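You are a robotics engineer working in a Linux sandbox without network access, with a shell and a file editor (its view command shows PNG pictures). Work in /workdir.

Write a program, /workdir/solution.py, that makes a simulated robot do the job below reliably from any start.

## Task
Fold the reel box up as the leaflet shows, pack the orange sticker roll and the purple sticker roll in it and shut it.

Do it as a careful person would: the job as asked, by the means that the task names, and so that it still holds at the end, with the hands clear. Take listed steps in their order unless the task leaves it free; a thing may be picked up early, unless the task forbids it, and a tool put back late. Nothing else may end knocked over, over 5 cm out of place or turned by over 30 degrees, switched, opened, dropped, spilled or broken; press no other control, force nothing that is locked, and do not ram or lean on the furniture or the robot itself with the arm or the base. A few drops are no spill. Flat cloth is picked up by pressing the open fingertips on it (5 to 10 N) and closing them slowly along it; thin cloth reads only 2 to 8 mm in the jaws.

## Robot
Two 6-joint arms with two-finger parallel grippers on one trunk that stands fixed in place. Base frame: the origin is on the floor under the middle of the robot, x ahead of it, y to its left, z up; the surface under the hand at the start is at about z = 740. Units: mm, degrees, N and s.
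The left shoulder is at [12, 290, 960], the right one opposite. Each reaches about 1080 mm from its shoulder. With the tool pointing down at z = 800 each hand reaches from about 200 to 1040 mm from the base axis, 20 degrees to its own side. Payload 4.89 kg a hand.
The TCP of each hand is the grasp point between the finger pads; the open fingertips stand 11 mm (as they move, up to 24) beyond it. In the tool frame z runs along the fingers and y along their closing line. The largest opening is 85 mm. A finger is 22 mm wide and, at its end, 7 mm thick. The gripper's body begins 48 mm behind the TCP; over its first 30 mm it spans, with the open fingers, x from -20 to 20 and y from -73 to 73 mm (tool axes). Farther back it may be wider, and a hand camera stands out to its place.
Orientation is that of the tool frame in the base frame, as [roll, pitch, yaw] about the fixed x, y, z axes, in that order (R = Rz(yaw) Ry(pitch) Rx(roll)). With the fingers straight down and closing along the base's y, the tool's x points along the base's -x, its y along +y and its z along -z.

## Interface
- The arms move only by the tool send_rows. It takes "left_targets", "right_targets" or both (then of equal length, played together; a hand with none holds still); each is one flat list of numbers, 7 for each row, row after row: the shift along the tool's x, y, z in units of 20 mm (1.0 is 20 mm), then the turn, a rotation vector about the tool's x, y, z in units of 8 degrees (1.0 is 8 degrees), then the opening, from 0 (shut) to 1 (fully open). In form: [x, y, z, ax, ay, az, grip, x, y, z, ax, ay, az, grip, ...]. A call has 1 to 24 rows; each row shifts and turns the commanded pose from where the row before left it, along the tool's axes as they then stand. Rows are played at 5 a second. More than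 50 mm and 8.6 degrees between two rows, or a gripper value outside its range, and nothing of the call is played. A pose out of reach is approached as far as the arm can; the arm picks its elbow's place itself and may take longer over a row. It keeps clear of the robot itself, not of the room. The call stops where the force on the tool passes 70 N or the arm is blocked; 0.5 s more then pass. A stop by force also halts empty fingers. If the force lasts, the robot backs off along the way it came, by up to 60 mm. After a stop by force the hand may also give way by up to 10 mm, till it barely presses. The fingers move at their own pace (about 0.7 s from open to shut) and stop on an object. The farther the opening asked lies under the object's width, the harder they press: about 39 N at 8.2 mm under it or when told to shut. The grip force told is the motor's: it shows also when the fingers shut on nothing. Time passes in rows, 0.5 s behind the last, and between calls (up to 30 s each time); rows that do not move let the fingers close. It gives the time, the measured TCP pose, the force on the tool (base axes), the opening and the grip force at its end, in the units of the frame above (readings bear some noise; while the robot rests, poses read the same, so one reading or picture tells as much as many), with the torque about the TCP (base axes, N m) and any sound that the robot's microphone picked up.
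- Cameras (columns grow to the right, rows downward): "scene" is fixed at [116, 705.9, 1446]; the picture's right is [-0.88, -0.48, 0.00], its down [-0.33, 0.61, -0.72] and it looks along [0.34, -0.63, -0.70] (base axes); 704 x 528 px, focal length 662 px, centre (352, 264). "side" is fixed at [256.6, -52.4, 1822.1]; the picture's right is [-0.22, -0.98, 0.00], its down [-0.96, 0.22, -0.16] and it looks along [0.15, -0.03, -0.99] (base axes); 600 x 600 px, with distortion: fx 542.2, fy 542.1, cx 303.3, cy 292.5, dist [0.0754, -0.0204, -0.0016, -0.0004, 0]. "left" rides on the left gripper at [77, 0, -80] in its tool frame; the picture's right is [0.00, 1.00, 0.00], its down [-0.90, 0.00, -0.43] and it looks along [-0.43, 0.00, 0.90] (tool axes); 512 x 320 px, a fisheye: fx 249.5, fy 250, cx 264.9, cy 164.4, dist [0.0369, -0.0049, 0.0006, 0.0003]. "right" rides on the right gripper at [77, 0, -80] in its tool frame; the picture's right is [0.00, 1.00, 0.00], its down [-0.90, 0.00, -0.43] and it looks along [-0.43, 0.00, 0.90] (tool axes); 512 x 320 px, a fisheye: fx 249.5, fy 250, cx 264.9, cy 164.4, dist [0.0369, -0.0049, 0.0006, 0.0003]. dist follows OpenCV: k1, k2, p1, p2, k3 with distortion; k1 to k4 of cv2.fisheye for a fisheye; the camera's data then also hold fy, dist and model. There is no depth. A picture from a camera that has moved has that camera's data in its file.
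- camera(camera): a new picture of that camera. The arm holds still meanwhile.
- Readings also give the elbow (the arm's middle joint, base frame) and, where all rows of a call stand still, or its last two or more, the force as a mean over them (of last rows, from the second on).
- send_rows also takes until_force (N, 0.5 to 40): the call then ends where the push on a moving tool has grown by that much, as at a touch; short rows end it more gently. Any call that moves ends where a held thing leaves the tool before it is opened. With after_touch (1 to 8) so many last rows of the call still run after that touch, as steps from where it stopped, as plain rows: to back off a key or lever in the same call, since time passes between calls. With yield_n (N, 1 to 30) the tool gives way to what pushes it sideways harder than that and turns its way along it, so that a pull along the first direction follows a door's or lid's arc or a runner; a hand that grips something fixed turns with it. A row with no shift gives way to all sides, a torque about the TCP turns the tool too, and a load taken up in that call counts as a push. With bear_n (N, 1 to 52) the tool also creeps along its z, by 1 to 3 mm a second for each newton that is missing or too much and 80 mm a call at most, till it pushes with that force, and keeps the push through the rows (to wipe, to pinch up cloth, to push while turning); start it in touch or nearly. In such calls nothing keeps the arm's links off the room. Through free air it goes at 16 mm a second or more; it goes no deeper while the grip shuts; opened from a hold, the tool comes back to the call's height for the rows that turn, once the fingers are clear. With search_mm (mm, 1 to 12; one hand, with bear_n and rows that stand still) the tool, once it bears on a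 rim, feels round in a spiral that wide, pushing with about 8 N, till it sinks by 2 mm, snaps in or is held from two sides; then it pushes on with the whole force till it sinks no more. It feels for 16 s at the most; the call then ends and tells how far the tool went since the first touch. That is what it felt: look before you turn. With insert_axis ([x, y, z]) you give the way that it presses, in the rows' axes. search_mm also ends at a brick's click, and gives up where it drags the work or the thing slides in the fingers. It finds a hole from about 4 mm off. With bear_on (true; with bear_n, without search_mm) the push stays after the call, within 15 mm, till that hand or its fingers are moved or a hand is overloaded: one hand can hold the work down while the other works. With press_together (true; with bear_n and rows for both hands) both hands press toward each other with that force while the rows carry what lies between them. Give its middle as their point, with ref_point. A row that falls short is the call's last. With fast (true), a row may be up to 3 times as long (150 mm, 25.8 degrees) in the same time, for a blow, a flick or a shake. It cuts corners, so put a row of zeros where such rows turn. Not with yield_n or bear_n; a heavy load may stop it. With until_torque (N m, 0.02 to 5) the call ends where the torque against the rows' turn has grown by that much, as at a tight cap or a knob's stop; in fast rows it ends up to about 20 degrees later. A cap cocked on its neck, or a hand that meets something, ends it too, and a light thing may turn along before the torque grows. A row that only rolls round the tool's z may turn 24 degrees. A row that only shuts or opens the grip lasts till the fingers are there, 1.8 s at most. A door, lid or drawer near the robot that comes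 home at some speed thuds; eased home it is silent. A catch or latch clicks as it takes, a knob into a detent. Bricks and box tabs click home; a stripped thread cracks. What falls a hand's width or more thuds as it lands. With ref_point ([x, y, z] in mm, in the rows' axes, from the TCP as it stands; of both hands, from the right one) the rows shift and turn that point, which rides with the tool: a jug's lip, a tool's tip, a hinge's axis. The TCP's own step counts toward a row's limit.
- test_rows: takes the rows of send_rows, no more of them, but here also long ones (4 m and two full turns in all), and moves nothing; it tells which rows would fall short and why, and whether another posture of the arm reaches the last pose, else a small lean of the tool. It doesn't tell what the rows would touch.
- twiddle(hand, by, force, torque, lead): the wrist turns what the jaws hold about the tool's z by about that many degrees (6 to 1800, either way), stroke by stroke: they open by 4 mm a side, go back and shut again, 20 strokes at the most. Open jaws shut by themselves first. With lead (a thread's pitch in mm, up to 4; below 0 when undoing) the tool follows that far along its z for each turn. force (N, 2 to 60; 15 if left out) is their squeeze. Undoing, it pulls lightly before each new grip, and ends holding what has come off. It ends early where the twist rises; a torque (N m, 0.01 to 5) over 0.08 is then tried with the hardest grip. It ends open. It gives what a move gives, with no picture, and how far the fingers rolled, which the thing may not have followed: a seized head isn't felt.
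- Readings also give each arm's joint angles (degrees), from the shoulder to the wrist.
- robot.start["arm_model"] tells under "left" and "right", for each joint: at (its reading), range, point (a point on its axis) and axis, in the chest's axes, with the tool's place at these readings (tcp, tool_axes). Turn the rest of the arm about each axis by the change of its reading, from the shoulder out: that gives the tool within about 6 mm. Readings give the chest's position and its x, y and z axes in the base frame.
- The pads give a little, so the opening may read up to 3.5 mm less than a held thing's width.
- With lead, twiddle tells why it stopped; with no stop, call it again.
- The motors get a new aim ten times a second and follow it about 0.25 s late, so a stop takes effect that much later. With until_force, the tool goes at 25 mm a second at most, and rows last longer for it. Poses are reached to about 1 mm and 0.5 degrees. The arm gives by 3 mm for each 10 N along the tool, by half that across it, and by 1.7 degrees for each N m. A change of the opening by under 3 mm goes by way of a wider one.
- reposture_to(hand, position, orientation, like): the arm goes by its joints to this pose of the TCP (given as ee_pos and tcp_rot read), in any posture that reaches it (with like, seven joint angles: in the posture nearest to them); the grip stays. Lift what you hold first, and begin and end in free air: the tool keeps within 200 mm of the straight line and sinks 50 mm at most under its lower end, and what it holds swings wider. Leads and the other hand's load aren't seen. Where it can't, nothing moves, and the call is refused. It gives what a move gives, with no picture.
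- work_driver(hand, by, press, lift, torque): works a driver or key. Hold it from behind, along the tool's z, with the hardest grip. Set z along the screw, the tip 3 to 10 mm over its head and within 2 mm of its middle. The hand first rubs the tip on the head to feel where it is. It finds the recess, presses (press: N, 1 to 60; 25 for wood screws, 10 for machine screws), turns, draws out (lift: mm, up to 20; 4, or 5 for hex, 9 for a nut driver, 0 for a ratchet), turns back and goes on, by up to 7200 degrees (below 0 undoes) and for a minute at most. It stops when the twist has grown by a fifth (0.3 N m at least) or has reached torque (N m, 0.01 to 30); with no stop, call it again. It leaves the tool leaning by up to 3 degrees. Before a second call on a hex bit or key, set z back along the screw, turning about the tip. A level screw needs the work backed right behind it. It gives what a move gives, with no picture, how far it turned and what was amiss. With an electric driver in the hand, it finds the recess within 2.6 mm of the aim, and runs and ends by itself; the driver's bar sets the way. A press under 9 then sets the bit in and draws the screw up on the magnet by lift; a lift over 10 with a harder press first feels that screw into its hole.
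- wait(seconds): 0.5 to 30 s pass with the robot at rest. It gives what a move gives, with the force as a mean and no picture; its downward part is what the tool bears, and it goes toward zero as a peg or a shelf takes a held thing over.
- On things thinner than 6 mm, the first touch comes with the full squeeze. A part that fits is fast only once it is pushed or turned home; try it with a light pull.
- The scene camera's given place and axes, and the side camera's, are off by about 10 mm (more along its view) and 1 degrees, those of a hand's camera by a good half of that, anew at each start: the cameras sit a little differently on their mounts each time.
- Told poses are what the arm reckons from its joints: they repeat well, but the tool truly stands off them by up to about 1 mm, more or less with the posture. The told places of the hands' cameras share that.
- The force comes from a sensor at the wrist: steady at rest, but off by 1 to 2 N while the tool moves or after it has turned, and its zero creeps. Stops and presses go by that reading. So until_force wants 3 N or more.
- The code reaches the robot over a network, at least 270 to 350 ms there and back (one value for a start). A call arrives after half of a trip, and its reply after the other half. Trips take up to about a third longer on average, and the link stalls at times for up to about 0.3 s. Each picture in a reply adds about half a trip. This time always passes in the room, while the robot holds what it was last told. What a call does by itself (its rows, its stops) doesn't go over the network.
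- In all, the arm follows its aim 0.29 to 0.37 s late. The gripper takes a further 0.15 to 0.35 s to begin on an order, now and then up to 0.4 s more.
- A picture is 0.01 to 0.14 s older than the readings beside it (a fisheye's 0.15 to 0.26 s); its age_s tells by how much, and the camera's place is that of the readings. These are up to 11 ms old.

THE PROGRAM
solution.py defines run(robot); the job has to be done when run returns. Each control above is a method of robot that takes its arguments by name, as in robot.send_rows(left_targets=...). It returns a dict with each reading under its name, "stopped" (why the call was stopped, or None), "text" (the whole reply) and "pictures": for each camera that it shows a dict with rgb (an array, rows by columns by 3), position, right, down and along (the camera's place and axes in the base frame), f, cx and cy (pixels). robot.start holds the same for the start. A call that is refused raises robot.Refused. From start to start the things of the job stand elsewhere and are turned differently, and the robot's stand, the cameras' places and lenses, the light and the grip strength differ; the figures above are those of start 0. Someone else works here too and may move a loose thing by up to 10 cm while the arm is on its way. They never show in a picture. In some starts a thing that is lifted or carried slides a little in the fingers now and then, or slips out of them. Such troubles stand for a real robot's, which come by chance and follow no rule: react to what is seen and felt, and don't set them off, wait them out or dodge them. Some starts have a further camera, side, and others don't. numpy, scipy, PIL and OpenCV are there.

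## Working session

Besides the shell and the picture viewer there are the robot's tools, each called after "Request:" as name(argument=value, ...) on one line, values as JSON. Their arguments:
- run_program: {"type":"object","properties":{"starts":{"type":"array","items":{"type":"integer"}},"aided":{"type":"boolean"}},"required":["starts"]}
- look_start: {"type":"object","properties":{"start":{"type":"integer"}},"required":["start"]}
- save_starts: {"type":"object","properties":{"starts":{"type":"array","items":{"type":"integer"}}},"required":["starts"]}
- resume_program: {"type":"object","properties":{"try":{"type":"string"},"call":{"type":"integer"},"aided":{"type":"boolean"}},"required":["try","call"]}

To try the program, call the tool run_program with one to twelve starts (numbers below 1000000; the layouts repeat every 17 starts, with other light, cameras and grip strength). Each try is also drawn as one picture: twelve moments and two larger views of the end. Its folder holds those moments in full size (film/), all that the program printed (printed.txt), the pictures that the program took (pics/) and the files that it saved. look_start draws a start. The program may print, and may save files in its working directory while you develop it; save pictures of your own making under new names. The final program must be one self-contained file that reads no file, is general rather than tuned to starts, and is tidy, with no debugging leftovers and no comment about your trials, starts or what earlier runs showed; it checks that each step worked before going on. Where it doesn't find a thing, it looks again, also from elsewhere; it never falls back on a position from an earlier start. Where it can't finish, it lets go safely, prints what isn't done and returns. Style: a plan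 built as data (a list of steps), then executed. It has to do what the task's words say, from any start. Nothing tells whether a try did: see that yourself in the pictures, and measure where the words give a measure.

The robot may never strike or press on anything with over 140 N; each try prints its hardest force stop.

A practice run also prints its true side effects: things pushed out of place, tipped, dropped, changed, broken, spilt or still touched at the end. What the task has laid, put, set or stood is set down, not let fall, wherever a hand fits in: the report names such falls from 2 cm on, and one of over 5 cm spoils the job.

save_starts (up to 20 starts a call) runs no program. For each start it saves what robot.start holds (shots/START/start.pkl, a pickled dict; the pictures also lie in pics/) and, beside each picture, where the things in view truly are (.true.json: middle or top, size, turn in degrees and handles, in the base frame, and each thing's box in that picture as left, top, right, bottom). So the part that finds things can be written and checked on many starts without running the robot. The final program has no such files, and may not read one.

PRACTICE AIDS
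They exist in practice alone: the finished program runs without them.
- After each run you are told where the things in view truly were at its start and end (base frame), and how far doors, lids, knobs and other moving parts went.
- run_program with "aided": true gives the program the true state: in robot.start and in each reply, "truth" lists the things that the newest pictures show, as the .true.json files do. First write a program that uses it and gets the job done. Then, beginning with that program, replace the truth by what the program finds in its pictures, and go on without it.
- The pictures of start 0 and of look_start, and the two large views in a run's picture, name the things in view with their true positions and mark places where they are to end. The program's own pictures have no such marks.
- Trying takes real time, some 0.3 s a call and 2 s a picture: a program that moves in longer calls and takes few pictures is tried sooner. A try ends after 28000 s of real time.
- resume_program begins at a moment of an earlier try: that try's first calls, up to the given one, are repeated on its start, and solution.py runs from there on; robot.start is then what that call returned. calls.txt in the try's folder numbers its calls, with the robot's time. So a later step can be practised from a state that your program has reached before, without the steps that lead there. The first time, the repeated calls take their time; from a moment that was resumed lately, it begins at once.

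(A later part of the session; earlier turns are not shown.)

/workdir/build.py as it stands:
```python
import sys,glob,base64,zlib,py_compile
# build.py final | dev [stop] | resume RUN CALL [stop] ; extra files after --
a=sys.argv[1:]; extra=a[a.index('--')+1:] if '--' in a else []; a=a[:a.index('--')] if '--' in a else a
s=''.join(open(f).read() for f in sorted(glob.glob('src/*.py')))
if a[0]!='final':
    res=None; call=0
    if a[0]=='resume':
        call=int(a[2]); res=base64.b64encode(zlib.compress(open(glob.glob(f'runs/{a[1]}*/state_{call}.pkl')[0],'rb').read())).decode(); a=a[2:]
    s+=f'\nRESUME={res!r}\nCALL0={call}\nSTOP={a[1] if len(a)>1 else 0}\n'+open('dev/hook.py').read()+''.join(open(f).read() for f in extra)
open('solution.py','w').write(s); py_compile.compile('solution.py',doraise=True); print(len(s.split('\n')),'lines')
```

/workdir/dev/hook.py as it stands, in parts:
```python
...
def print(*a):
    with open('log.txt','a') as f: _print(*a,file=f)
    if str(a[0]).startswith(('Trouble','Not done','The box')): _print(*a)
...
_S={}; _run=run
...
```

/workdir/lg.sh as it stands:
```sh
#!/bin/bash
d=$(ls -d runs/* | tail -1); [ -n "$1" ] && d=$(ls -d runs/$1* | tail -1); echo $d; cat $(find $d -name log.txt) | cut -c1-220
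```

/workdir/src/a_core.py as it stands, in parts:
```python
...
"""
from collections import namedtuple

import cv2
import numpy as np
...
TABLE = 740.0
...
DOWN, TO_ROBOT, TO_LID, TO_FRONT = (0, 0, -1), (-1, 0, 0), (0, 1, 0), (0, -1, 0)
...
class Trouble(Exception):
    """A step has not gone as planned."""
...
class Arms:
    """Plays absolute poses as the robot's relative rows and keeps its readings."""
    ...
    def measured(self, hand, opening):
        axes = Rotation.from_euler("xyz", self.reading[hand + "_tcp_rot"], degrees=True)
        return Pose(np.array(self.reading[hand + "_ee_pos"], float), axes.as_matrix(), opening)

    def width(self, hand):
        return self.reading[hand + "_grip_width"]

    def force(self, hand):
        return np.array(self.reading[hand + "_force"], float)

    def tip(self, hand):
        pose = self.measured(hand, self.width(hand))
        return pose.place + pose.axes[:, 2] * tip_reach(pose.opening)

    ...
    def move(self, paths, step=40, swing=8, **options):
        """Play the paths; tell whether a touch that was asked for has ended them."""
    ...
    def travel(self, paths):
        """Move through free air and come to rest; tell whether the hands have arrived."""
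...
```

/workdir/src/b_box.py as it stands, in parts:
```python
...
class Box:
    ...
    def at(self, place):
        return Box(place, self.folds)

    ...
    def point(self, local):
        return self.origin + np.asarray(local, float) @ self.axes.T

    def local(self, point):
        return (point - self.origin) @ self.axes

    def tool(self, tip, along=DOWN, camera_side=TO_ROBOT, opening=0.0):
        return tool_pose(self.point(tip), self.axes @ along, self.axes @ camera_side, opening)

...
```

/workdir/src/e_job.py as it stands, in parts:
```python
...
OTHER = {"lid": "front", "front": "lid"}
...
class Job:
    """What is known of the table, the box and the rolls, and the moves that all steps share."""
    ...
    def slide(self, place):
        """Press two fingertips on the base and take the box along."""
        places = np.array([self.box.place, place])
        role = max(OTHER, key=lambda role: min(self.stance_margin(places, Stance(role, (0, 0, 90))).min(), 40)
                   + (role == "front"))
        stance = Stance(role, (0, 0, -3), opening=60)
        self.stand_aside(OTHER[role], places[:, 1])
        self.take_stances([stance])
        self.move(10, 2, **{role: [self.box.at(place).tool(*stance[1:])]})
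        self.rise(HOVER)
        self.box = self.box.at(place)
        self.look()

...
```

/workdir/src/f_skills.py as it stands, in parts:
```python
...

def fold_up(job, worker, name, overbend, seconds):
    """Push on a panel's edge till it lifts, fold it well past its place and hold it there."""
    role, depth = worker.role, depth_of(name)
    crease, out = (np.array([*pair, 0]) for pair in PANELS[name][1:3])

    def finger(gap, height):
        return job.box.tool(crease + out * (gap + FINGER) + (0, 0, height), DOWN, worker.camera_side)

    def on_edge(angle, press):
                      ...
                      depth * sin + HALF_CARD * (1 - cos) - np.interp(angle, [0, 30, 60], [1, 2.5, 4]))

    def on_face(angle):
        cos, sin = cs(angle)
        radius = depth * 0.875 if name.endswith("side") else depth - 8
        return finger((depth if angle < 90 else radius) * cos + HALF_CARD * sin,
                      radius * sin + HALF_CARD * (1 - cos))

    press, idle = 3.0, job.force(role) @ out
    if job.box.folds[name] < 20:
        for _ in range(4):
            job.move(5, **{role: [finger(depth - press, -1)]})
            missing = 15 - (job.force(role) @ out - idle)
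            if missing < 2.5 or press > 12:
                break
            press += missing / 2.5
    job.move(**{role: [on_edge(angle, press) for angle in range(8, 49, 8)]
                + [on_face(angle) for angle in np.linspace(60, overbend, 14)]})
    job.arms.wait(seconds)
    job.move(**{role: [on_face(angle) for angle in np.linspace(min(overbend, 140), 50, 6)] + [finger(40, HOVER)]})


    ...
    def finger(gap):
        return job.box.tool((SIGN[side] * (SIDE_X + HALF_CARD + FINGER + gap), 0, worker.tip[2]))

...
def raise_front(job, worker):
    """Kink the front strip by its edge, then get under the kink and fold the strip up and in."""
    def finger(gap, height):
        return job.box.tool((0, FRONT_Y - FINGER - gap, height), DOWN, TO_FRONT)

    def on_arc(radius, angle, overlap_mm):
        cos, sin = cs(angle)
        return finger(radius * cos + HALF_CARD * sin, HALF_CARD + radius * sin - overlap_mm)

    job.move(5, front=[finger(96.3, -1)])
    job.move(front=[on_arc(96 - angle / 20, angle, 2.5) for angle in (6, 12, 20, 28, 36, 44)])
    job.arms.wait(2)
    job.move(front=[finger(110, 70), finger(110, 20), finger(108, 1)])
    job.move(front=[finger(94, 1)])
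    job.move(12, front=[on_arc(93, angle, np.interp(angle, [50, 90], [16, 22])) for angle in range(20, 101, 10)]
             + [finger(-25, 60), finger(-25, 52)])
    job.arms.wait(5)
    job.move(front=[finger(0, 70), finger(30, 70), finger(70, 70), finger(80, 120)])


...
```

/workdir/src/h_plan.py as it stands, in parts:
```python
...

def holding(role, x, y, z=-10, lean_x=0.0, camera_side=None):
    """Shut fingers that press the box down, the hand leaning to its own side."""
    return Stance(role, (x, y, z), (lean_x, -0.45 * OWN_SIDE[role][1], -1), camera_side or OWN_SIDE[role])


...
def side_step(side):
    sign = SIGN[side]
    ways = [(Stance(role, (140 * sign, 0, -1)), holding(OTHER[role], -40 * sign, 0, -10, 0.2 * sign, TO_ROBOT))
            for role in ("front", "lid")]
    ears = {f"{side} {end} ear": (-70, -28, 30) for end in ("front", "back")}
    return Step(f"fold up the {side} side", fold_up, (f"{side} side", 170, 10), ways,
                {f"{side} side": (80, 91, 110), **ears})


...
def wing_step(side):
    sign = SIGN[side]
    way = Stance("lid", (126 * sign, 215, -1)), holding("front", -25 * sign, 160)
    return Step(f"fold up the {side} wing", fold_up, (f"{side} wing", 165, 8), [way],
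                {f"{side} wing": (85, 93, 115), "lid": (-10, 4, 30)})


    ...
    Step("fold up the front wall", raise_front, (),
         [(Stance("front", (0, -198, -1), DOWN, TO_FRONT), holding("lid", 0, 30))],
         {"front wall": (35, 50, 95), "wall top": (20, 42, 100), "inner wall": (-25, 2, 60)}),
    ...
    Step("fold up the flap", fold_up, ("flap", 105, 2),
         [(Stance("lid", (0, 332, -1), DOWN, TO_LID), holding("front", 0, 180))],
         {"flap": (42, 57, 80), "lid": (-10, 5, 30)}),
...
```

Request:
run_program(starts=[7], aided=true)

```text
start 7: the program ran to its end; ended at 498 s after 223 calls; force stops 3, the hardest at 70 N; side effects: none; picture: runs/034_start7/film.png
truly, at the start (base frame, mm): reel box middle [437.0, 64.0, 741.0], turned 9.0 degrees; sticker roll middle [389.0, -202.0, 750.0], turned 72.0 degrees; reel box inside top [437.0, 65.0, 743.0], turned 9.0 degrees; sticker roll middle [595.0, -358.0, 750.0], turned 42.0 degrees; reel box right side middle [534.0, 79.0, 741.0], turned to -0.0 degrees (shut 90.0, open 0.0); reel box right back ear middle [519.0, 180.0, 741.0], turned to 0.0 degrees (shut 90.0, open 0.0); reel box right front ear middle [550.0, -25.0, 741.0], turned to -0.0 degrees (shut 90.0, open 0.0); reel box back wall middle [422.0, 166.0, 741.0], turned to -0.0 degrees (shut 90.0, open 0.0); reel box front wall middle [453.0, -39.0, 741.0], turned to -0.0 degrees (shut 90.0, open 0.0); reel box right lid wing middle [493.0, 279.0, 741.0], turned to 0.0 degrees (shut 90.0, open 0.0); reel box wall top middle [457.0, -66.0, 741.0], turned to -0.0 degrees (shut 90.0, open 0.0); reel box inner wall middle [461.0, -92.0, 741.0], turned to 0.0 degrees (shut 90.0, open 0.0); reel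 box left side middle [340.0, 49.0, 741.0], turned to -0.0 degrees (shut 90.0, open 0.0); reel box lid middle [407.0, 262.0, 741.0], turned to 0.0 degrees (shut 90.0, open 0.0); leaflet middle [830.0, -30.0, 873.0], turned -86.0 degrees; reel box left back ear middle [325.0, 150.0, 741.0], turned to 0.0 degrees (shut 90.0, open 0.0)
truly, at the end (base frame, mm): reel box middle [467.0, 63.0, 742.0], turned 5.0 degrees; sticker roll middle [389.0, -202.0, 750.0], turned 72.0 degrees; reel box inside top [467.0, 65.0, 743.0], turned 5.0 degrees; sticker roll middle [595.0, -358.0, 750.0], turned 42.0 degrees; reel box right back ear middle [507.0, 142.0, 765.0], turned to 90.2 degrees (shut 90.0, open 0.0); reel box right lid wing middle [517.0, 273.0, 760.0], turned to 96.2 degrees (shut 90.0, open 0.0); reel box left back ear middle [414.0, 133.0, 765.0], turned to 92.9 degrees (shut 90.0, open 0.0); reel box left lid wing middle [362.0, 259.0, 742.0], turned to 0.2 degrees (shut 90.0, open 0.0); reel box back wall middle [458.0, 166.0, 742.0], turned to -0.0 degrees (shut 90.0, open 0.0); reel box lid middle [450.0, 264.0, 741.0], turned to 0.0 degrees (shut 90.0, open 0.0); reel box right side middle [541.0, 69.0, 766.0], turned to 91.5 degrees (shut 90.0, open 0.0); reel box left side middle [394.0, 57.0, 766.0], turned to 90.3 degrees (shut 90.0, open 0.0); reel box lid flap middle [442.0, 357.0, 742.0], turned to 0.2 degrees (shut 90.0, open 0.0); reel box wall top middle [474.0, -13.0, 790.0], turned to 89.1 degrees (shut 90.0, open 0.0); reel box inner wall middle [474.0, -9.0, 766.0], turned to 90.0 degrees (shut 90.0, open 0.0); reel box right front ear middle [518.0, -9.0, 765.0], turned to 89.6 degrees (shut 90.0, open 0.0)
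truly, parts that move: reel box right side turns from 90 (shut) to 0 (open) degrees: -0 at the start, -0 to 160.2 on the way, 91.5 at the end; reel box right back ear turns from 90 (shut) to 0 (open) degrees: 0 at the start, -76.4 to 157 on the way, 90.2 at the end; reel box right front ear turns from 90 (shut) to 0 (open) degrees: -0 at the start, -76.5 to 156.7 on the way, 89.6 at the end; reel box back wall turns from 90 (shut) to 0 (open) degrees: -0 at the start, -0.2 to 0.3 on the way, -0 at the end; reel box front wall turns from 90 (shut) to 0 (open) degrees: -0 at the start, -0.4 to 90.5 on the way, 89.4 at the end; reel box right lid wing turns from 90 (shut) to 0 (open) degrees: 0 at the start, 0 to 161.5 on the way, 96.2 at the end; reel box wall top turns from 90 (shut) to 0 (open) degrees: -0 at the start, -0.4 to 98.2 on the way, 89.1 at the end; reel box inner wall turns from 90 (shut) to 0 (open) degrees: 0 at the start, -0.4 to 108.8 on the way, 90 at the end
Trouble with 'fold up the near wing': stopped in row 3 (right hand): the held thing left the tool; the commanded pose is now the measured one
Trouble with 'fold up the near wing': stopped in row 2 (left hand): the force on the tool passed its limit at 70 N (the readings are from after the stop); the commanded pose is now the measured one
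Trouble with 'fold up the near wing': stopped in row 1 (left hand): the force on the tool passed its limit at 70 N (the readings are from after the stop); the commanded pose is now the measured one
Trouble with 'fold up the near wing': stopped in row 1 (left hand): the force on the tool passed its limit at 70 N (the readings are from after the stop); the commanded pose is now the measured one
Not done: fold up the near wing; fold up the flap; raise the back wall; pack the orange roll; pack the purple roll; shut the lid
```

```bash
cd /workdir; ./lg.sh | grep -v "^Done" | cut -c1-170
```

```text
runs/034_start7
# 0 find the blank and the rolls call 0 t 0 
# 1 fold up the far side call 21 t 27 [103.]
  glance q0.94 [-0.2 -0.   0. ]
  look q0.99 [437.4  64.2   8.8] [ 0.4  0.2 -0.2] fs=96/95 ffe=-43/-43 fbe=-44/-43
# 2 fold up the near side call 36 t 67 [21.]
  glance q0.97 [ 0.2  0.7 -0. ]
  look q0.99 [439.1  65.2   8.5] [ 0.1  1.2 -0.5] ns=96/95 nfe=-42/-43 nbe=-43/-43
# 3 fold in the far front ear call 52 t 109 [54.]
  glance q0.94 [ 0.2 -0.4  0.1]
  look q0.99 [439.   65.1   8.4] [-0.   1.1  0.4] ffe=89/90 fs=86/86
# 4 fold in the near front ear call 65 t 139 [54.]
  glance q0.96 [ 0.1 -0.2 -0. ]
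  look q0.99 [439.8  65.4   8.6] [-0.2  0.4 -0.4] nfe=89/92 ns=86/85
# 5 fold in the far back ear call 78 t 169 [93.]
  glance q0.96 [0.  0.5 0.1]
  look q0.99 [439.4  65.6   8.7] [-0.6  0.6 -0.3] fbe=87/90 fs=87/86
# 6 fold in the near back ear call 91 t 200 [64.]
  glance q0.97 [ 0.1  0.7 -0. ]
  look q0.99 [442.5  65.3   7.9] [-0.5  1.3 -0.1] nbe=89/93 ns=85/84
# 7 set the far side upright call 104 t 230 [89.]
  glance q0.94 [-0.1  0.4 -0. ]
  look q0.99 [442.1  65.7   7.9] [-0.9  0.7 -0.1] fs=92/92
# 8 set the near side upright call 115 t 252 [91.]
  glance q0.96 [ 0.2  0.8 -0.1]
  look q0.99 [442.4  65.9   7.9] [-0.6  0.9 -0.1] ns=91/90
# 9 fold up the front wall call 126 t 275 [66.]
  glance q0.90 [-0.7 -0.8  0.2]
  look q0.98 [443.1  66.6   7.8] [ 0.1  1.6 -0.2] fw=49/50 wt=32/40 iw=11/2
# 10 roll the inner wall over and click its tabs in call 144 t 316 [136.]
  glance q0.97 [-0.5  1.4 -0.1]
   TEXT 156 354.3 ['heard: click, click']
  look q0.99 [444.6  66.    7.8] [-0.4  1.  -0.2] fw=90/89 wt=89/89 iw=100/90
# 11 fold up the far wing call 162 t 365 [117.]
  glance q0.93 [-0.1  0.8  0. ]
  look q0.98 [445.5  65.9   8. ] [ 0.5 -0.1 -0. ] fw=96/96 l=0/0
# 12 fold up the near wing call 177 t 404 [-7.]
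  slide [445.5  65.9   8. ] -> [465.5  55.9   3. ]
  glance q0.97 [-0.5  0.   0. ]
   TEXT 186 425.1 ['stopped in row 3 (right hand): the held thing left the tool; the commanded pose is now the measured one']
Trouble with 'fold up the near wing': stopped in row 3 (right hand): the held thing left the tool; the commanded pose is now the measured one
  look q0.98 [463.1  61.4   6.1] [0.1 0.4 0.1] nw=1/1 l=0/-0
# 12 fold up the near wing call 191 t 432 [13.]
  glance q0.97 [ 0.1  0.5 -0. ]
   TEXT 197 447.5 ['stopped in row 2 (left hand): the force on the tool passed its limit at 70 N (the readings are from after the stop); the commanded pose is now the mea
Trouble with 'fold up the near wing': stopped in row 2 (left hand): the force on the tool passed its limit at 70 N (the readings are from after the stop); the commanded p
  look q0.98 [463.9  62.1   6.1] [-0.1  0.1  0.1] nw=1/1 l=1/0
# 12 fold up the near wing call 202 t 455 [13.]
  glance q0.97 [-0.   0.3  0.1]
   TEXT 209 471.1 ['stopped in row 1 (left hand): the force on the tool passed its limit at 70 N (the readings are from after the stop); the commanded pose is now the mea
Trouble with 'fold up the near wing': stopped in row 1 (left hand): the force on the tool passed its limit at 70 N (the readings are from after the stop); the commanded p
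  look q0.98 [465.6  62.6   5.6] [ 0.6  0.6 -0.4] nw=1/0 l=1/0
# 12 fold up the near wing call 214 t 478 [15.]
  glance q0.97 [-0.4  0.7  0.1]
   TEXT 222 495.4 ['stopped in row 1 (left hand): the force on the tool passed its limit at 70 N (the readings are from after the stop); the commanded pose is now the mea
Trouble with 'fold up the near wing': stopped in row 1 (left hand): the force on the tool passed its limit at 70 N (the readings are from after the stop); the commanded p
Not done: fold up the near wing; fold up the flap; raise the back wall; pack the orange roll; pack the purple roll; shut the lid
```

View /workdir/runs/034_start7/film.png

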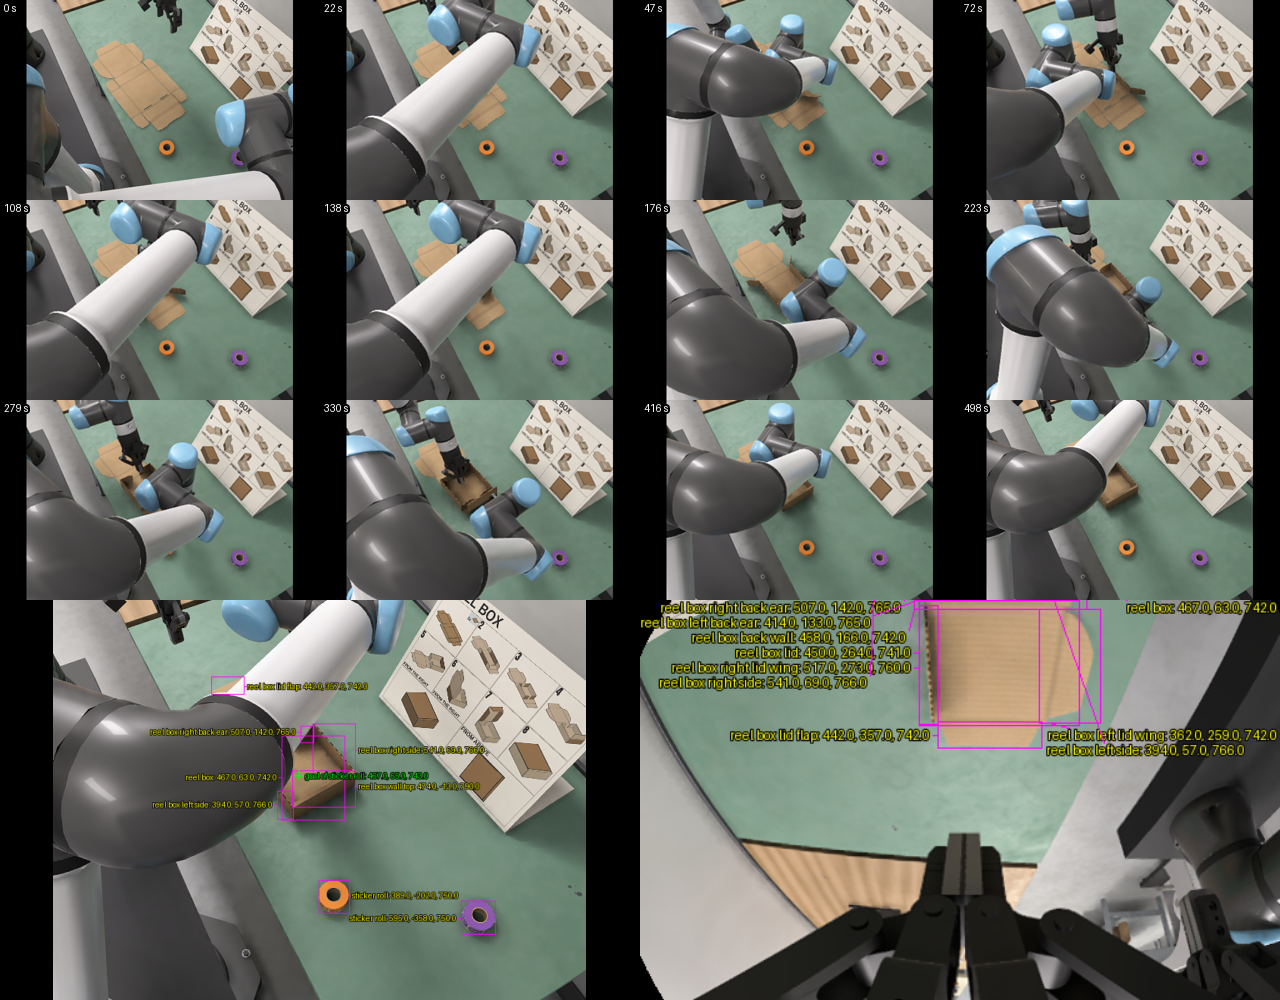

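```bash
cd /workdir; sed -n 183,224p runs/034_start7/calls.txt | tr '\n' ';'; ls runs/034_start7/film
```

```text
183 420.4 s send_rows;184 422.2 s send_rows;185 423.8 s send_rows;186 425.1 s send_rows;187 427.5 s send_rows;188 430.9 s send_rows;189 432.3 s wait;190 432.8 s camera;191 433.3 s camera;192 437.1 s send_rows;193 438.5 s wait;194 438.9 s camera;195 443.4 s send_rows;196 446.1 s send_rows;197 447.5 s send_rows;198 450.7 s send_rows;199 454.1 s send_rows;200 455.4 s wait;201 455.8 s camera;202 456.4 s camera;203 460.2 s send_rows;204 461.6 s wait;205 462.0 s camera;206 466.4 s send_rows;207 468.2 s send_rows;208 469.5 s send_rows;209 471.1 s send_rows;210 473.5 s send_rows;211 476.9 s send_rows;212 478.3 s wait;213 478.7 s camera;214 479.3 s camera;215 483.1 s send_rows;216 484.6 s wait;217 484.9 s camera;218 489.3 s send_rows;219 491.1 s send_rows;220 492.5 s send_rows;221 493.7 s send_rows;222 495.4 s send_rows;223 497.8 s send_rows;00_0s.png
01_22s.png
02_47s.png
03_72s.png
04_108s.png
05_138s.png
06_176s.png
07_223s.png
08_279s.png
09_330s.png
10_416s.png
11_498s.png
```

```bash
cd /workdir; cat > dev/verbose.py <<'E'
_move=Arms.move; _jinit=Job.__init__
def _jinit2(s,r): _jinit(s,r); _S['job']=s
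Job.__init__=_jinit2
def _move2(s,paths,*a,**k):
    try: return _move(s,paths,*a,**k)
    finally:
        b=_S['job'].box
        if min(s.tip(h)[2] for h in paths)<TABLE+VH:
            T=s.robot.T; cur={''.join(w[0] for w in n.split()):round(v['now']) for n,v in T.items() if 'now' in v}
            if 'reel box' in T: cur['box']=tuple(round(v) for v in T['reel box']['centre'][:2])
            ch=' '.join(f'{n}={v}' for n,v in cur.items() if _S.get('a',{}).get(n,0)!=v); _S['a']=cur
            print('    ',s.robot.n,*[f"{h[0]} {b.local(s.tip(h))} e{(s.measured(h,0).place-s.aim[h].place)@b.axes} F{(s.force(h)@b.axes).round()} w{s.width(h):.0f}" for h in paths],ch)
Arms.move=_move2; VH=230
E
cat > /tmp/x.py <<'E'
ATTEMPTS=1
E
python3 build.py resume 034 191 13 -- dev/verbose.py /tmp/x.py
```

```text
1214 lines
```

Request:
resume_program(try="034_start7", call=191, aided=true)

```text
start 7: the program ran to its end; ended at 449 s after 7 calls; force stops 1, the hardest at 70 N; side effects: none; picture: runs/035_start7/film.png
truly, at the start (base frame, mm): reel box middle [437.0, 64.0, 741.0], turned 9.0 degrees; sticker roll middle [389.0, -202.0, 750.0], turned 72.0 degrees; reel box inside top [437.0, 65.0, 743.0], turned 9.0 degrees; sticker roll middle [595.0, -358.0, 750.0], turned 42.0 degrees; reel box right side middle [534.0, 79.0, 741.0], turned to -0.0 degrees (shut 90.0, open 0.0); reel box right back ear middle [519.0, 180.0, 741.0], turned to 0.0 degrees (shut 90.0, open 0.0); reel box right front ear middle [550.0, -25.0, 741.0], turned to -0.0 degrees (shut 90.0, open 0.0); reel box back wall middle [422.0, 166.0, 741.0], turned to -0.0 degrees (shut 90.0, open 0.0); reel box front wall middle [453.0, -39.0, 741.0], turned to -0.0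 degrees (shut 90.0, open 0.0); reel box right lid wing middle [493.0, 279.0, 741.0], turned to 0.0 degrees (shut 90.0, open 0.0); reel box wall top middle [457.0, -66.0, 741.0], turned to -0.0 degrees (shut 90.0, open 0.0); reel box inner wall middle [461.0, -92.0, 741.0], turned to 0.0 degrees (shut 90.0, open 0.0); reel box left side middle [340.0, 49.0, 741.0], turned to -0.0 degrees (shut 90.0, open 0.0); reel box lid middle [407.0, 262.0, 741.0], turned to 0.0 degrees (shut 90.0, open 0.0); leaflet middle [830.0, -30.0, 873.0], turned -86.0 degrees; reel box left back ear middle [325.0, 150.0, 741.0], turned to 0.0 degrees (shut 90.0, open 0.0)
truly, at the end (base frame, mm): reel box middle [464.0, 61.0, 742.0], turned 6.0 degrees; sticker roll middle [389.0, -202.0, 750.0], turned 72.0 degrees; reel box inside top [464.0, 62.0, 743.0], turned 6.0 degrees; sticker roll middle [595.0, -358.0, 750.0], turned 42.0 degrees; reel box right back ear middle [502.0, 141.0, 765.0], turned to 90.2 degrees (shut 90.0, open 0.0); reel box right lid wing middle [509.0, 271.0, 760.0], turned to 96.2 degrees (shut 90.0, open 0.0); reel box left back ear middle [409.0, 130.0, 765.0], turned to 92.9 degrees (shut 90.0, open 0.0); reel box back wall middle [453.0, 163.0, 742.0], turned to -0.0 degrees (shut 90.0, open 0.0); reel box lid middle [443.0, 261.0, 741.0], turned to 0.0 degrees (shut 90.0, open 0.0); reel box left lid wing middle [355.0, 255.0, 742.0], turned to 0.6 degrees (shut 90.0, open 0.0); reel box right side middle [537.0, 68.0, 766.0], turned to 91.5 degrees (shut 90.0, open 0.0); reel box left side middle [390.0, 53.0, 766.0], turned to 90.3 degrees (shut 90.0, open 0.0); reel box lid flap middle [433.0, 354.0, 742.0], turned to 0.2 degrees (shut 90.0, open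 0.0); reel box wall top middle [472.0, -15.0, 790.0], turned to 89.1 degrees (shut 90.0, open 0.0); reel box inner wall middle [471.0, -11.0, 766.0], turned to 90.0 degrees (shut 90.0, open 0.0); reel box right front ear middle [516.0, -10.0, 765.0], turned to 89.6 degrees (shut 90.0, open 0.0)
truly, parts that move: reel box right side turns from 90 (shut) to 0 (open) degrees: -0 at the start, -0 to 160.2 on the way, 91.5 at the end; reel box right back ear turns from 90 (shut) to 0 (open) degrees: 0 at the start, -76.4 to 157 on the way, 90.2 at the end; reel box right front ear turns from 90 (shut) to 0 (open) degrees: -0 at the start, -76.5 to 156.7 on the way, 89.6 at the end; reel box back wall turns from 90 (shut) to 0 (open) degrees: -0 at the start, -0.2 to 0.3 on the way, -0 at the end; reel box front wall turns from 90 (shut) to 0 (open) degrees: -0 at the start, -0.4 to 90.5 on the way, 89.4 at the end; reel box right lid wing turns from 90 (shut) to 0 (open) degrees: 0 at the start, 0 to 161.5 on the way, 96.2 at the end; reel box wall top turns from 90 (shut) to 0 (open) degrees: -0 at the start, -0.4 to 98.2 on the way, 89.1 at the end; reel box inner wall turns from 90 (shut) to 0 (open) degrees: 0 at the start, -0.4 to 108.8 on the way, 90 at the end
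Trouble with 'fold up the near wing': stopped in row 2 (left hand): the force on the tool passed its limit at 70 N (the readings are from after the stop); the commanded pose is now the measured one
Not done: fold up the near wing
```

```bash
cd /workdir; ./lg.sh | grep -v "^Done" | cut -c1-200
```

```text
runs/035_start7
# 12 fold up the near wing call 191 t 433 [13.]
     192 l [-125.7  215.1   90.5] e[0.3 0.1 0.5] F[-0. -0.  0.] w0 r [ 23.9 159.7  89.3] e[-1.  -0.1 -0.6] F[1. 1. 0.] w0 wt=89 fw=89 iw=90 lfe=90 rfe=90 ls=90 rlw=96 rs=92 llw=1 lbe=93 rbe=90 box=(46
  glance q0.97 [ 0.   0.4 -0. ]
     195 l [-126.1  215.3   19.1] e[-0.1  0.3  0.1] F[-0.  0.  0.] w0 r [ 24.6 159.6   9.4] e[-0.5 -0.4 -0.6] F[-0.  0.  0.] w0 
     196 l [-127.   214.5   -0.4] e[-1.  -0.5  0.6] F[-2.  0.  7.] w0 r [ 24.9 159.7   6.7] e[-0.2 -0.5 16.6] F[-8. -5. 35.] w0 
   TEXT 197 446.5 ['stopped in row 2 (left hand): the force on the tool passed its limit at 70 N (the readings are from after the stop); the commanded pose is now the measured one']
     197 l [-124.   214.5   -0.7] e[0. 0. 0.] F[-2.  1.  6.] w0 box=(464, 61)
Trouble with 'fold up the near wing': stopped in row 2 (left hand): the force on the tool passed its limit at 70 N (the readings are from after the stop); the commanded pose is now the measured one
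Not done: fold up the near wing
```

```bash
cd /workdir; python3 - <<'E'
p='src/f_skills.py'; s=open(p).read()
s=s.replace('''    press, idle = 3.0, job.force(role) @ out
    if job.box.folds[name] < 20:
        for _ in range(4):
            job.move(5, **{role: [finger(depth - press, -1)]})
            missing = 15 - (job.force(role) @ out - idle)
            if missing < 2.5 or press > 12:
                break
            press += missing / 2.5
''','''    level, press = skim(job, worker), 2.0
    if job.box.folds[name] < 20:
        idle = job.force(role)
        for _ in range(6):
            job.move(4, **{role: [finger(depth - press, level)]})
            load = job.force(role) - idle
            level += np.clip((load[2] - 3) / 6, 0, 0.5)
            if load @ out > 12.5 or press > 12:
                break
            press += min((15 - load @ out) / 2.5, 3.5)
''')
s=s.replace('''def fold_up(''','''def skim(job, worker):
    """Lift a fingertip that rests on the table just clear of it; give that height."""
    level = job.arms.tip(job.box.hands[worker.role])[2] - TABLE + 0.9
    if level > 3.2:
        raise Trouble("the fingertip has landed on the card")
    job.move(**{worker.role: [job.box.tool((*worker.tip[:2], level), *worker[2:])]})
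    return level


def fold_up(''')
s=s.replace('''    job.move(5, front=[finger(96.3, -1)])
''','''    level = skim(job, worker)
    job.move(4, front=[finger(96.3, level)])
''').replace("finger(108, 1)","finger(108, level + 1)").replace("finger(94, 1)","finger(94, level + 1)")
open(p,'w').write(s)
p='src/h_plan.py'; s=open(p).read()
s=s.replace("0, -1)), holding(OTHER","0, TOUCH)), holding(OTHER").replace("215, -1)","215, TOUCH)").replace("-198, -1)","-198, TOUCH)").replace("332, -1)","332, TOUCH)")
s=s.replace("def holding(","TOUCH = -2.5\n\n\ndef holding(").replace('side", 170, 10)','side", 167, 10)').replace('wing", 165, 8)','wing", 164, 8)').replace("(-70, -28, 30)","(-80, -35, 30)")
open(p,'w').write(s)
p='src/e_job.py'; s=open(p).read()
s=s.replace('''        self.move(10, 2, **{role: [self.box.at(place).tool(*stance[1:])]})
''','''        with suppress(Trouble):
            self.move(10, 2, **{role: [self.box.at(place).tool(*stance[1:])]})
''')
open(p,'w').write(s)
p='src/a_core.py'; s=open(p).read()
s=s.replace("from collections import namedtuple\n","from collections import namedtuple\nfrom contextlib import suppress\n")
open(p,'w').write(s)
E
echo "ATTEMPTS=2" > /tmp/x.py; python3 build.py resume 034 191 -- dev/verbose.py /tmp/x.py
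```

```text
1231 lines
```

Request:
resume_program(try="034_start7", call=191, aided=true)

```text
start 7: the program ran to its end; ended at 468 s after 16 calls; force stops 3, the hardest at 70 N; side effects: reel box lid is still touched; picture: runs/036_start7/film.png
truly, at the start (base frame, mm): reel box middle [437.0, 64.0, 741.0], turned 9.0 degrees; sticker roll middle [389.0, -202.0, 750.0], turned 72.0 degrees; reel box inside top [437.0, 65.0, 743.0], turned 9.0 degrees; sticker roll middle [595.0, -358.0, 750.0], turned 42.0 degrees; reel box right side middle [534.0, 79.0, 741.0], turned to -0.0 degrees (shut 90.0, open 0.0); reel box right back ear middle [519.0, 180.0, 741.0], turned to 0.0 degrees (shut 90.0, open 0.0); reel box right front ear middle [550.0, -25.0, 741.0], turned to -0.0 degrees (shut 90.0, open 0.0); reel box back wall middle [422.0, 166.0, 741.0], turned to -0.0 degrees (shut 90.0, open 0.0); reel box front wall middle [453.0, -39.0, 741.0], turned to -0.0 degrees (shut 90.0, open 0.0); reel box right lid wing middle [493.0, 279.0, 741.0], turned to 0.0 degrees (shut 90.0, open 0.0); reel box wall top middle [457.0, -66.0, 741.0], turned to -0.0 degrees (shut 90.0, open 0.0); reel box inner wall middle [461.0, -92.0, 741.0], turned to 0.0 degrees (shut 90.0, open 0.0); reel box left side middle [340.0, 49.0, 741.0], turned to -0.0 degrees (shut 90.0, open 0.0); reel box lid middle [407.0, 262.0, 741.0], turned to 0.0 degrees (shut 90.0, open 0.0); leaflet middle [830.0, -30.0, 873.0], turned -86.0 degrees; reel box left back ear middle [325.0, 150.0, 741.0], turned to 0.0 degrees (shut 90.0, open 0.0)
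truly, at the end (base frame, mm): reel box middle [469.0, 60.0, 741.0], turned 5.0 degrees; sticker roll middle [389.0, -202.0, 750.0], turned 72.0 degrees; reel box inside top [468.0, 62.0, 743.0], turned 5.0 degrees; sticker roll middle [595.0, -358.0, 750.0], turned 42.0 degrees; reel box left lid wing middle [362.0, 256.0, 742.0], turned to 0.6 degrees (shut 90.0, open 0.0); reel box lid middle [449.0, 261.0, 741.0], turned to -0.0 degrees (shut 90.0, open 0.0); reel box back wall middle [459.0, 163.0, 741.0], turned to -0.0 degrees (shut 90.0, open 0.0); reel box right lid wing middle [516.0, 270.0, 760.0], turned to 96.2 degrees (shut 90.0, open 0.0); reel box right back ear middle [508.0, 140.0, 765.0], turned to 90.1 degrees (shut 90.0, open 0.0); reel box left back ear middle [415.0, 130.0, 765.0], turned to 92.9 degrees (shut 90.0, open 0.0); reel box lid flap middle [441.0, 354.0, 742.0], turned to 0.2 degrees (shut 90.0, open 0.0); reel box right side middle [542.0, 67.0, 766.0], turned to 91.5 degrees (shut 90.0, open 0.0); reel box left side middle [395.0, 53.0, 766.0], turned to 90.3 degrees (shut 90.0, open 0.0); reel box inner wall middle [475.0, -11.0, 766.0], turned to 90.0 degrees (shut 90.0, open 0.0); reel box wall top middle [476.0, -15.0, 790.0], turned to 89.1 degrees (shut 90.0, open 0.0); reel box front wall middle [476.0, -19.0, 766.0], turned to 89.4 degrees (shut 90.0, open 0.0)
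truly, parts that move: reel box right side turns from 90 (shut) to 0 (open) degrees: -0 at the start, -0 to 91.5 on the way, 91.5 at the end; reel box right back ear turns from 90 (shut) to 0 (open) degrees: 0 at the start, 0 to 90.2 on the way, 90.1 at the end; reel box right front ear turns from 90 (shut) to 0 (open) degrees: -0 at the start, -0 to -0 on the way, -0 at the end; reel box back wall turns from 90 (shut) to 0 (open) degrees: -0 at the start, -0 to -0 on the way, -0 at the end; reel box front wall turns from 90 (shut) to 0 (open) degrees: -0 at the start, -0 to 89.4 on the way, 89.4 at the end; reel box right lid wing turns from 90 (shut) to 0 (open) degrees: 0 at the start, 0 to 96.2 on the way, 96.2 at the end; reel box wall top turns from 90 (shut) to 0 (open) degrees: -0 at the start, -0 to 89.1 on the way, 89.1 at the end; reel box inner wall turns from 90 (shut) to 0 (open) degrees: 0 at the start, 0 to 90 on the way, 90 at the end
Trouble with 'fold up the near wing': stopped in row 4 (left hand): the force on the tool passed its limit at 70 N (the readings are from after the stop); the commanded pose is now the measured one
Trouble with 'fold up the near wing': stopped in row 4 (left hand): the force on the tool passed its limit at 70 N (the readings are from after the stop); the commanded pose is now the measured one
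Trouble: crash er the stop); the commanded pose is now the measured one

During handling of the above exception, another exception occurred:

Traceback (most recent call last):
  File "solution.py", line 1215, in run
    try: _run(_Proxy(robot))
         ~~~~^^^^^^^^^^^^^^^
  File "solution.py", line 1147, in run
    job.let_go()
    ~~~~~~~~~~^^
  File "solution.py", line 735, in let_go
    self.rise(SURVEY_HEIGHT - 120)
    ~~~~~~~~~^^^^^^^^^^^^^^^^^^^^^
  File "solution.py", line 565, in rise
    self.arms.move(paths)
    ~~~~~~~~~~~~~~^^^^^^^
  File "solution.py", line 1221, in _move2
    try: return _move(s,paths,*a,**k)
                ~~~~~^^^^^^^^^^^^^^^^
  File "solution.py", line 145, in move
    raise Trouble(why)
<run_path>.Trouble: stopped in row 1 (left hand): the force on the tool passed its limit at 70 N (the readings are from after the stop); the commanded pose is now the measured one
```

```bash
cd /workdir; ./lg.sh | grep -v "^Done" | cut -c1-190
```

```text
runs/036_start7
# 12 fold up the near wing call 191 t 433 [13.]
     192 l [-125.9  214.9   90.4] e[ 0.1 -0.1  0.4] F[-0. -0.  0.] w0 r [ 24.  159.7  89.4] e[-0.9 -0.1 -0.5] F[1. 1. 0.] w0 wt=89 fw=89 iw=90 ls=90 rlw=96 rs=92 llw=1 lbe=93 rbe=90 box=(463
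  glance q0.97 [-0.2  0.6 -0. ]
     195 l [-125.3  215.    17.6] e[0.6 0.  0.1] F[-0.  0.  0.] w0 r [ 24.9 160.    9.7] e[-0.2 -0.1 -0.3] F[-0.  1.  0.] w0 
   TEXT 196 445.2 ['stopped in row 4 (left hand): the force on the tool passed its limit at 70 N (the readings are from after the stop); the commanded pose is now the measured one']
     196 l [-125.6  215.     1.5] e[0. 0. 0.] F[ 3. -1.  3.] w0 r [ 25.7 160.6   7.4] e[0. 0. 0.] F[ 1. -0.  1.] w0 box=(464, 61)
Trouble with 'fold up the near wing': stopped in row 4 (left hand): the force on the tool passed its limit at 70 N (the readings are from after the stop); the commanded pose is now the measu
  look q0.98 [463.7  61.4   6. ] [-0.3  0.4  0. ] nw=2/1 l=0/-0
# 12 fold up the near wing call 201 t 452 [14.]
     202 l [-126.3  215.4   89.5] e[-0.2  0.4 -0.5] F[-0. -0.  1.] w0 r [ 23.5 160.1  89.9] e[-1.5  0.2 -0.1] F[ 0. -1. -0.] w0 
  glance q0.97 [-0.3  0.9  0.1]
     205 l [-126.   215.1   17.5] e[ 0.2  0.  -0. ] F[0. 0. 0.] w0 r [ 24.3 159.3   9.9] e[-0.7 -0.7 -0.1] F[-1.  1.  1.] w0 
   TEXT 206 465.9 ['stopped in row 4 (left hand): the force on the tool passed its limit at 70 N (the readings are from after the stop); the commanded pose is now the measured one']
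     206 l [-128.9  215.2    1.1] e[0. 0. 0.] F[-7.  2. -5.] w0 r [ 24.6 161.3   7.4] e[0. 0. 0.] F[-7. -1. 15.] w0 box=(466, 62)
Trouble with 'fold up the near wing': stopped in row 4 (left hand): the force on the tool passed its limit at 70 N (the readings are from after the stop); the commanded pose is now the measu
   TEXT 207 467.3 ['stopped in row 1 (left hand): the force on the tool passed its limit at 70 N (the readings are from after the stop); the commanded pose is now the measured one']
     207 l [-126.1  214.7    0.7] e[0. 0. 0.] F[1. 0. 1.] w0 r [ 24.7 160.8   7.4] e[0. 0. 0.] F[0. 1. 0.] w0 box=(469, 60)
Trouble: crash er the stop); the commanded pose is now the measured one

During handling of the above exception, another exception occurred:

Traceback (most recent call last):
  File "solution.py", line 1215, in run
    try: _run(_Proxy(robot))
         ~~~~^^^^^^^^^^^^^^^
  File "solution.py", line 1147, in run
    job.let_go()
    ~~~~~~~~~~^^
  File "solution.py", line 735, in let_go
    self.rise(SURVEY_HEIGHT - 120)
    ~~~~~~~~~^^^^^^^^^^^^^^^^^^^^^
  File "solution.py", line 565, in rise
    self.arms.move(paths)
    ~~~~~~~~~~~~~~^^^^^^^
  File "solution.py", line 1221, in _move2
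    try: return _move(s,paths,*a,**k)
                ~~~~~^^^^^^^^^^^^^^^^
  File "solution.py", line 145, in move
    raise Trouble(why)
<run_path>.Trouble: stopped in row 1 (left hand): the force on the tool passed its limit at 70 N (the readings are from after the stop); the commanded pose is now the measured one
```

View /workdir/runs/036_start7/film.png

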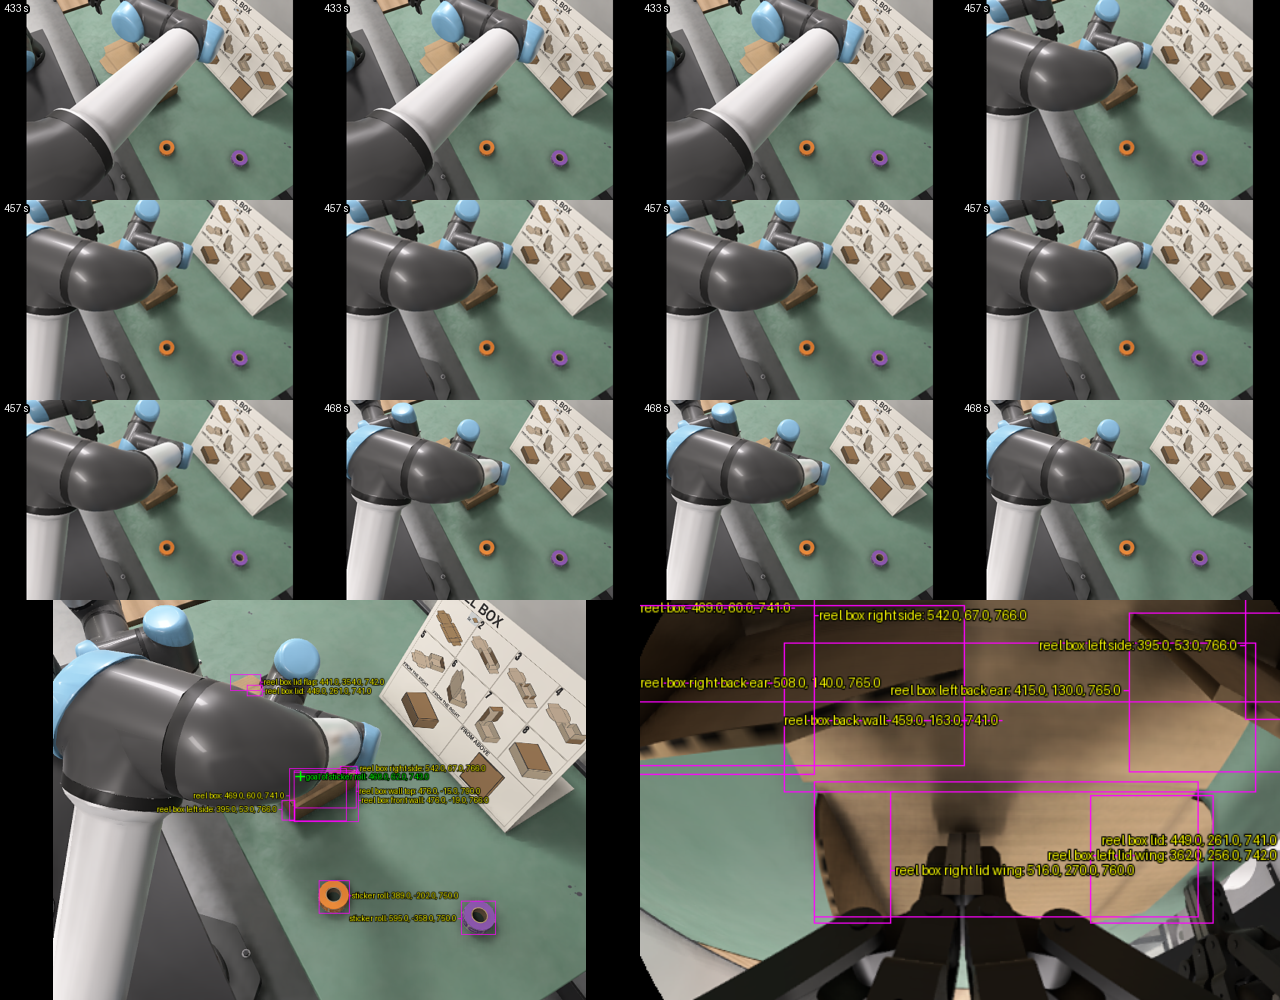

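```bash
cd /workdir; cat > /tmp/x.py <<'E'
def _run(robot):
    job=Job(robot); A=job.arms; b=job.box
    for x,y,side in ((-126,215,TO_ROBOT),(-150,215,TO_ROBOT),(-126,120,TO_ROBOT),(-126,215,TO_LID),(126,215,TO_ROBOT)):
        A.travel({'left':[b.tool((x,y,90),DOWN,side),b.tool((x,y,6),DOWN,side)]})
        out=[]
        try:
            for z in (2,1,0,-1,-2,-3,-2,0,2):
                A.move({'left':[b.tool((x,y,z),DOWN,side)]}); out.append(f"{z}:{A.tip('left')[2]-TABLE:.1f} {job.force('lid').round()}")
        except Trouble as t: out.append(f'STOP at {z}')
        print(b.point((x,y,0)),A.reading['left_joint angles'],*out)
        try: A.travel({'left':[b.tool((x,y,90),DOWN,side)]})
        except Trouble: print('up stop')
E
python3 build.py resume 034 191 -- /tmp/x.py
```

```text
1229 lines
```

Request:
resume_program(try="034_start7", call=191)

```text
start 7: the program ran to its end; ended at 526 s after 65 calls; force stops 0; side effects: none; picture: runs/037_start7/film.png
truly, at the start (base frame, mm): reel box middle [437.0, 64.0, 741.0], turned 9.0 degrees; sticker roll middle [389.0, -202.0, 750.0], turned 72.0 degrees; reel box inside top [437.0, 65.0, 743.0], turned 9.0 degrees; sticker roll middle [595.0, -358.0, 750.0], turned 42.0 degrees; reel box right side middle [534.0, 79.0, 741.0], turned to -0.0 degrees (shut 90.0, open 0.0); reel box right back ear middle [519.0, 180.0, 741.0], turned to 0.0 degrees (shut 90.0, open 0.0); reel box right front ear middle [550.0, -25.0, 741.0], turned to -0.0 degrees (shut 90.0, open 0.0); reel box back wall middle [422.0, 166.0, 741.0], turned to -0.0 degrees (shut 90.0, open 0.0); reel box front wall middle [453.0, -39.0, 741.0], turned to -0.0 degrees (shut 90.0, open 0.0); reel box right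 lid wing middle [493.0, 279.0, 741.0], turned to 0.0 degrees (shut 90.0, open 0.0); reel box wall top middle [457.0, -66.0, 741.0], turned to -0.0 degrees (shut 90.0, open 0.0); reel box inner wall middle [461.0, -92.0, 741.0], turned to 0.0 degrees (shut 90.0, open 0.0); reel box left side middle [340.0, 49.0, 741.0], turned to -0.0 degrees (shut 90.0, open 0.0); reel box lid middle [407.0, 262.0, 741.0], turned to 0.0 degrees (shut 90.0, open 0.0); leaflet middle [830.0, -30.0, 873.0], turned -86.0 degrees; reel box left back ear middle [325.0, 150.0, 741.0], turned to 0.0 degrees (shut 90.0, open 0.0)
truly, at the end (base frame, mm): reel box middle [463.0, 61.0, 741.0], turned 6.0 degrees; sticker roll middle [389.0, -202.0, 750.0], turned 72.0 degrees; reel box inside top [463.0, 63.0, 743.0], turned 6.0 degrees; sticker roll middle [595.0, -358.0, 750.0], turned 42.0 degrees; reel box right lid wing middle [509.0, 271.0, 760.0], turned to 96.2 degrees (shut 90.0, open 0.0); reel box lid middle [442.0, 261.0, 742.0], turned to -0.0 degrees (shut 90.0, open 0.0); reel box right back ear middle [501.0, 141.0, 765.0], turned to 90.2 degrees (shut 90.0, open 0.0); reel box lid flap middle [432.0, 354.0, 742.0], turned to 0.2 degrees (shut 90.0, open 0.0); reel box back wall middle [452.0, 164.0, 742.0], turned to 0.0 degrees (shut 90.0, open 0.0); reel box right side middle [536.0, 69.0, 766.0], turned to 91.5 degrees (shut 90.0, open 0.0); reel box left back ear middle [409.0, 130.0, 765.0], turned to 92.9 degrees (shut 90.0, open 0.0); reel box left lid wing middle [354.0, 255.0, 742.0], turned to 0.6 degrees (shut 90.0, open 0.0); reel box wall top middle [471.0, -15.0, 790.0], turned to 89.1 degrees (shut 90.0, open 0.0); reel box front wall middle [472.0, -18.0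, 766.0], turned to 89.4 degrees (shut 90.0, open 0.0); reel box inner wall middle [471.0, -11.0, 766.0], turned to 90.0 degrees (shut 90.0, open 0.0); reel box left side middle [390.0, 53.0, 766.0], turned to 90.3 degrees (shut 90.0, open 0.0)
truly, parts that move: reel box right side turns from 90 (shut) to 0 (open) degrees: -0 at the start, -0 to 91.5 on the way, 91.5 at the end; reel box right back ear turns from 90 (shut) to 0 (open) degrees: 0 at the start, 0 to 90.2 on the way, 90.2 at the end; reel box right front ear turns from 90 (shut) to 0 (open) degrees: -0 at the start, -0 to -0 on the way, -0 at the end; reel box back wall turns from 90 (shut) to 0 (open) degrees: -0 at the start, -0 to -0 on the way, 0 at the end; reel box front wall turns from 90 (shut) to 0 (open) degrees: -0 at the start, -0 to 89.4 on the way, 89.4 at the end; reel box right lid wing turns from 90 (shut) to 0 (open) degrees: 0 at the start, 0 to 96.2 on the way, 96.2 at the end; reel box wall top turns from 90 (shut) to 0 (open) degrees: -0 at the start, -0 to 89.1 on the way, 89.1 at the end; reel box inner wall turns from 90 (shut) to 0 (open) degrees: 0 at the start, 0 to 90 on the way, 90 at the end
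```

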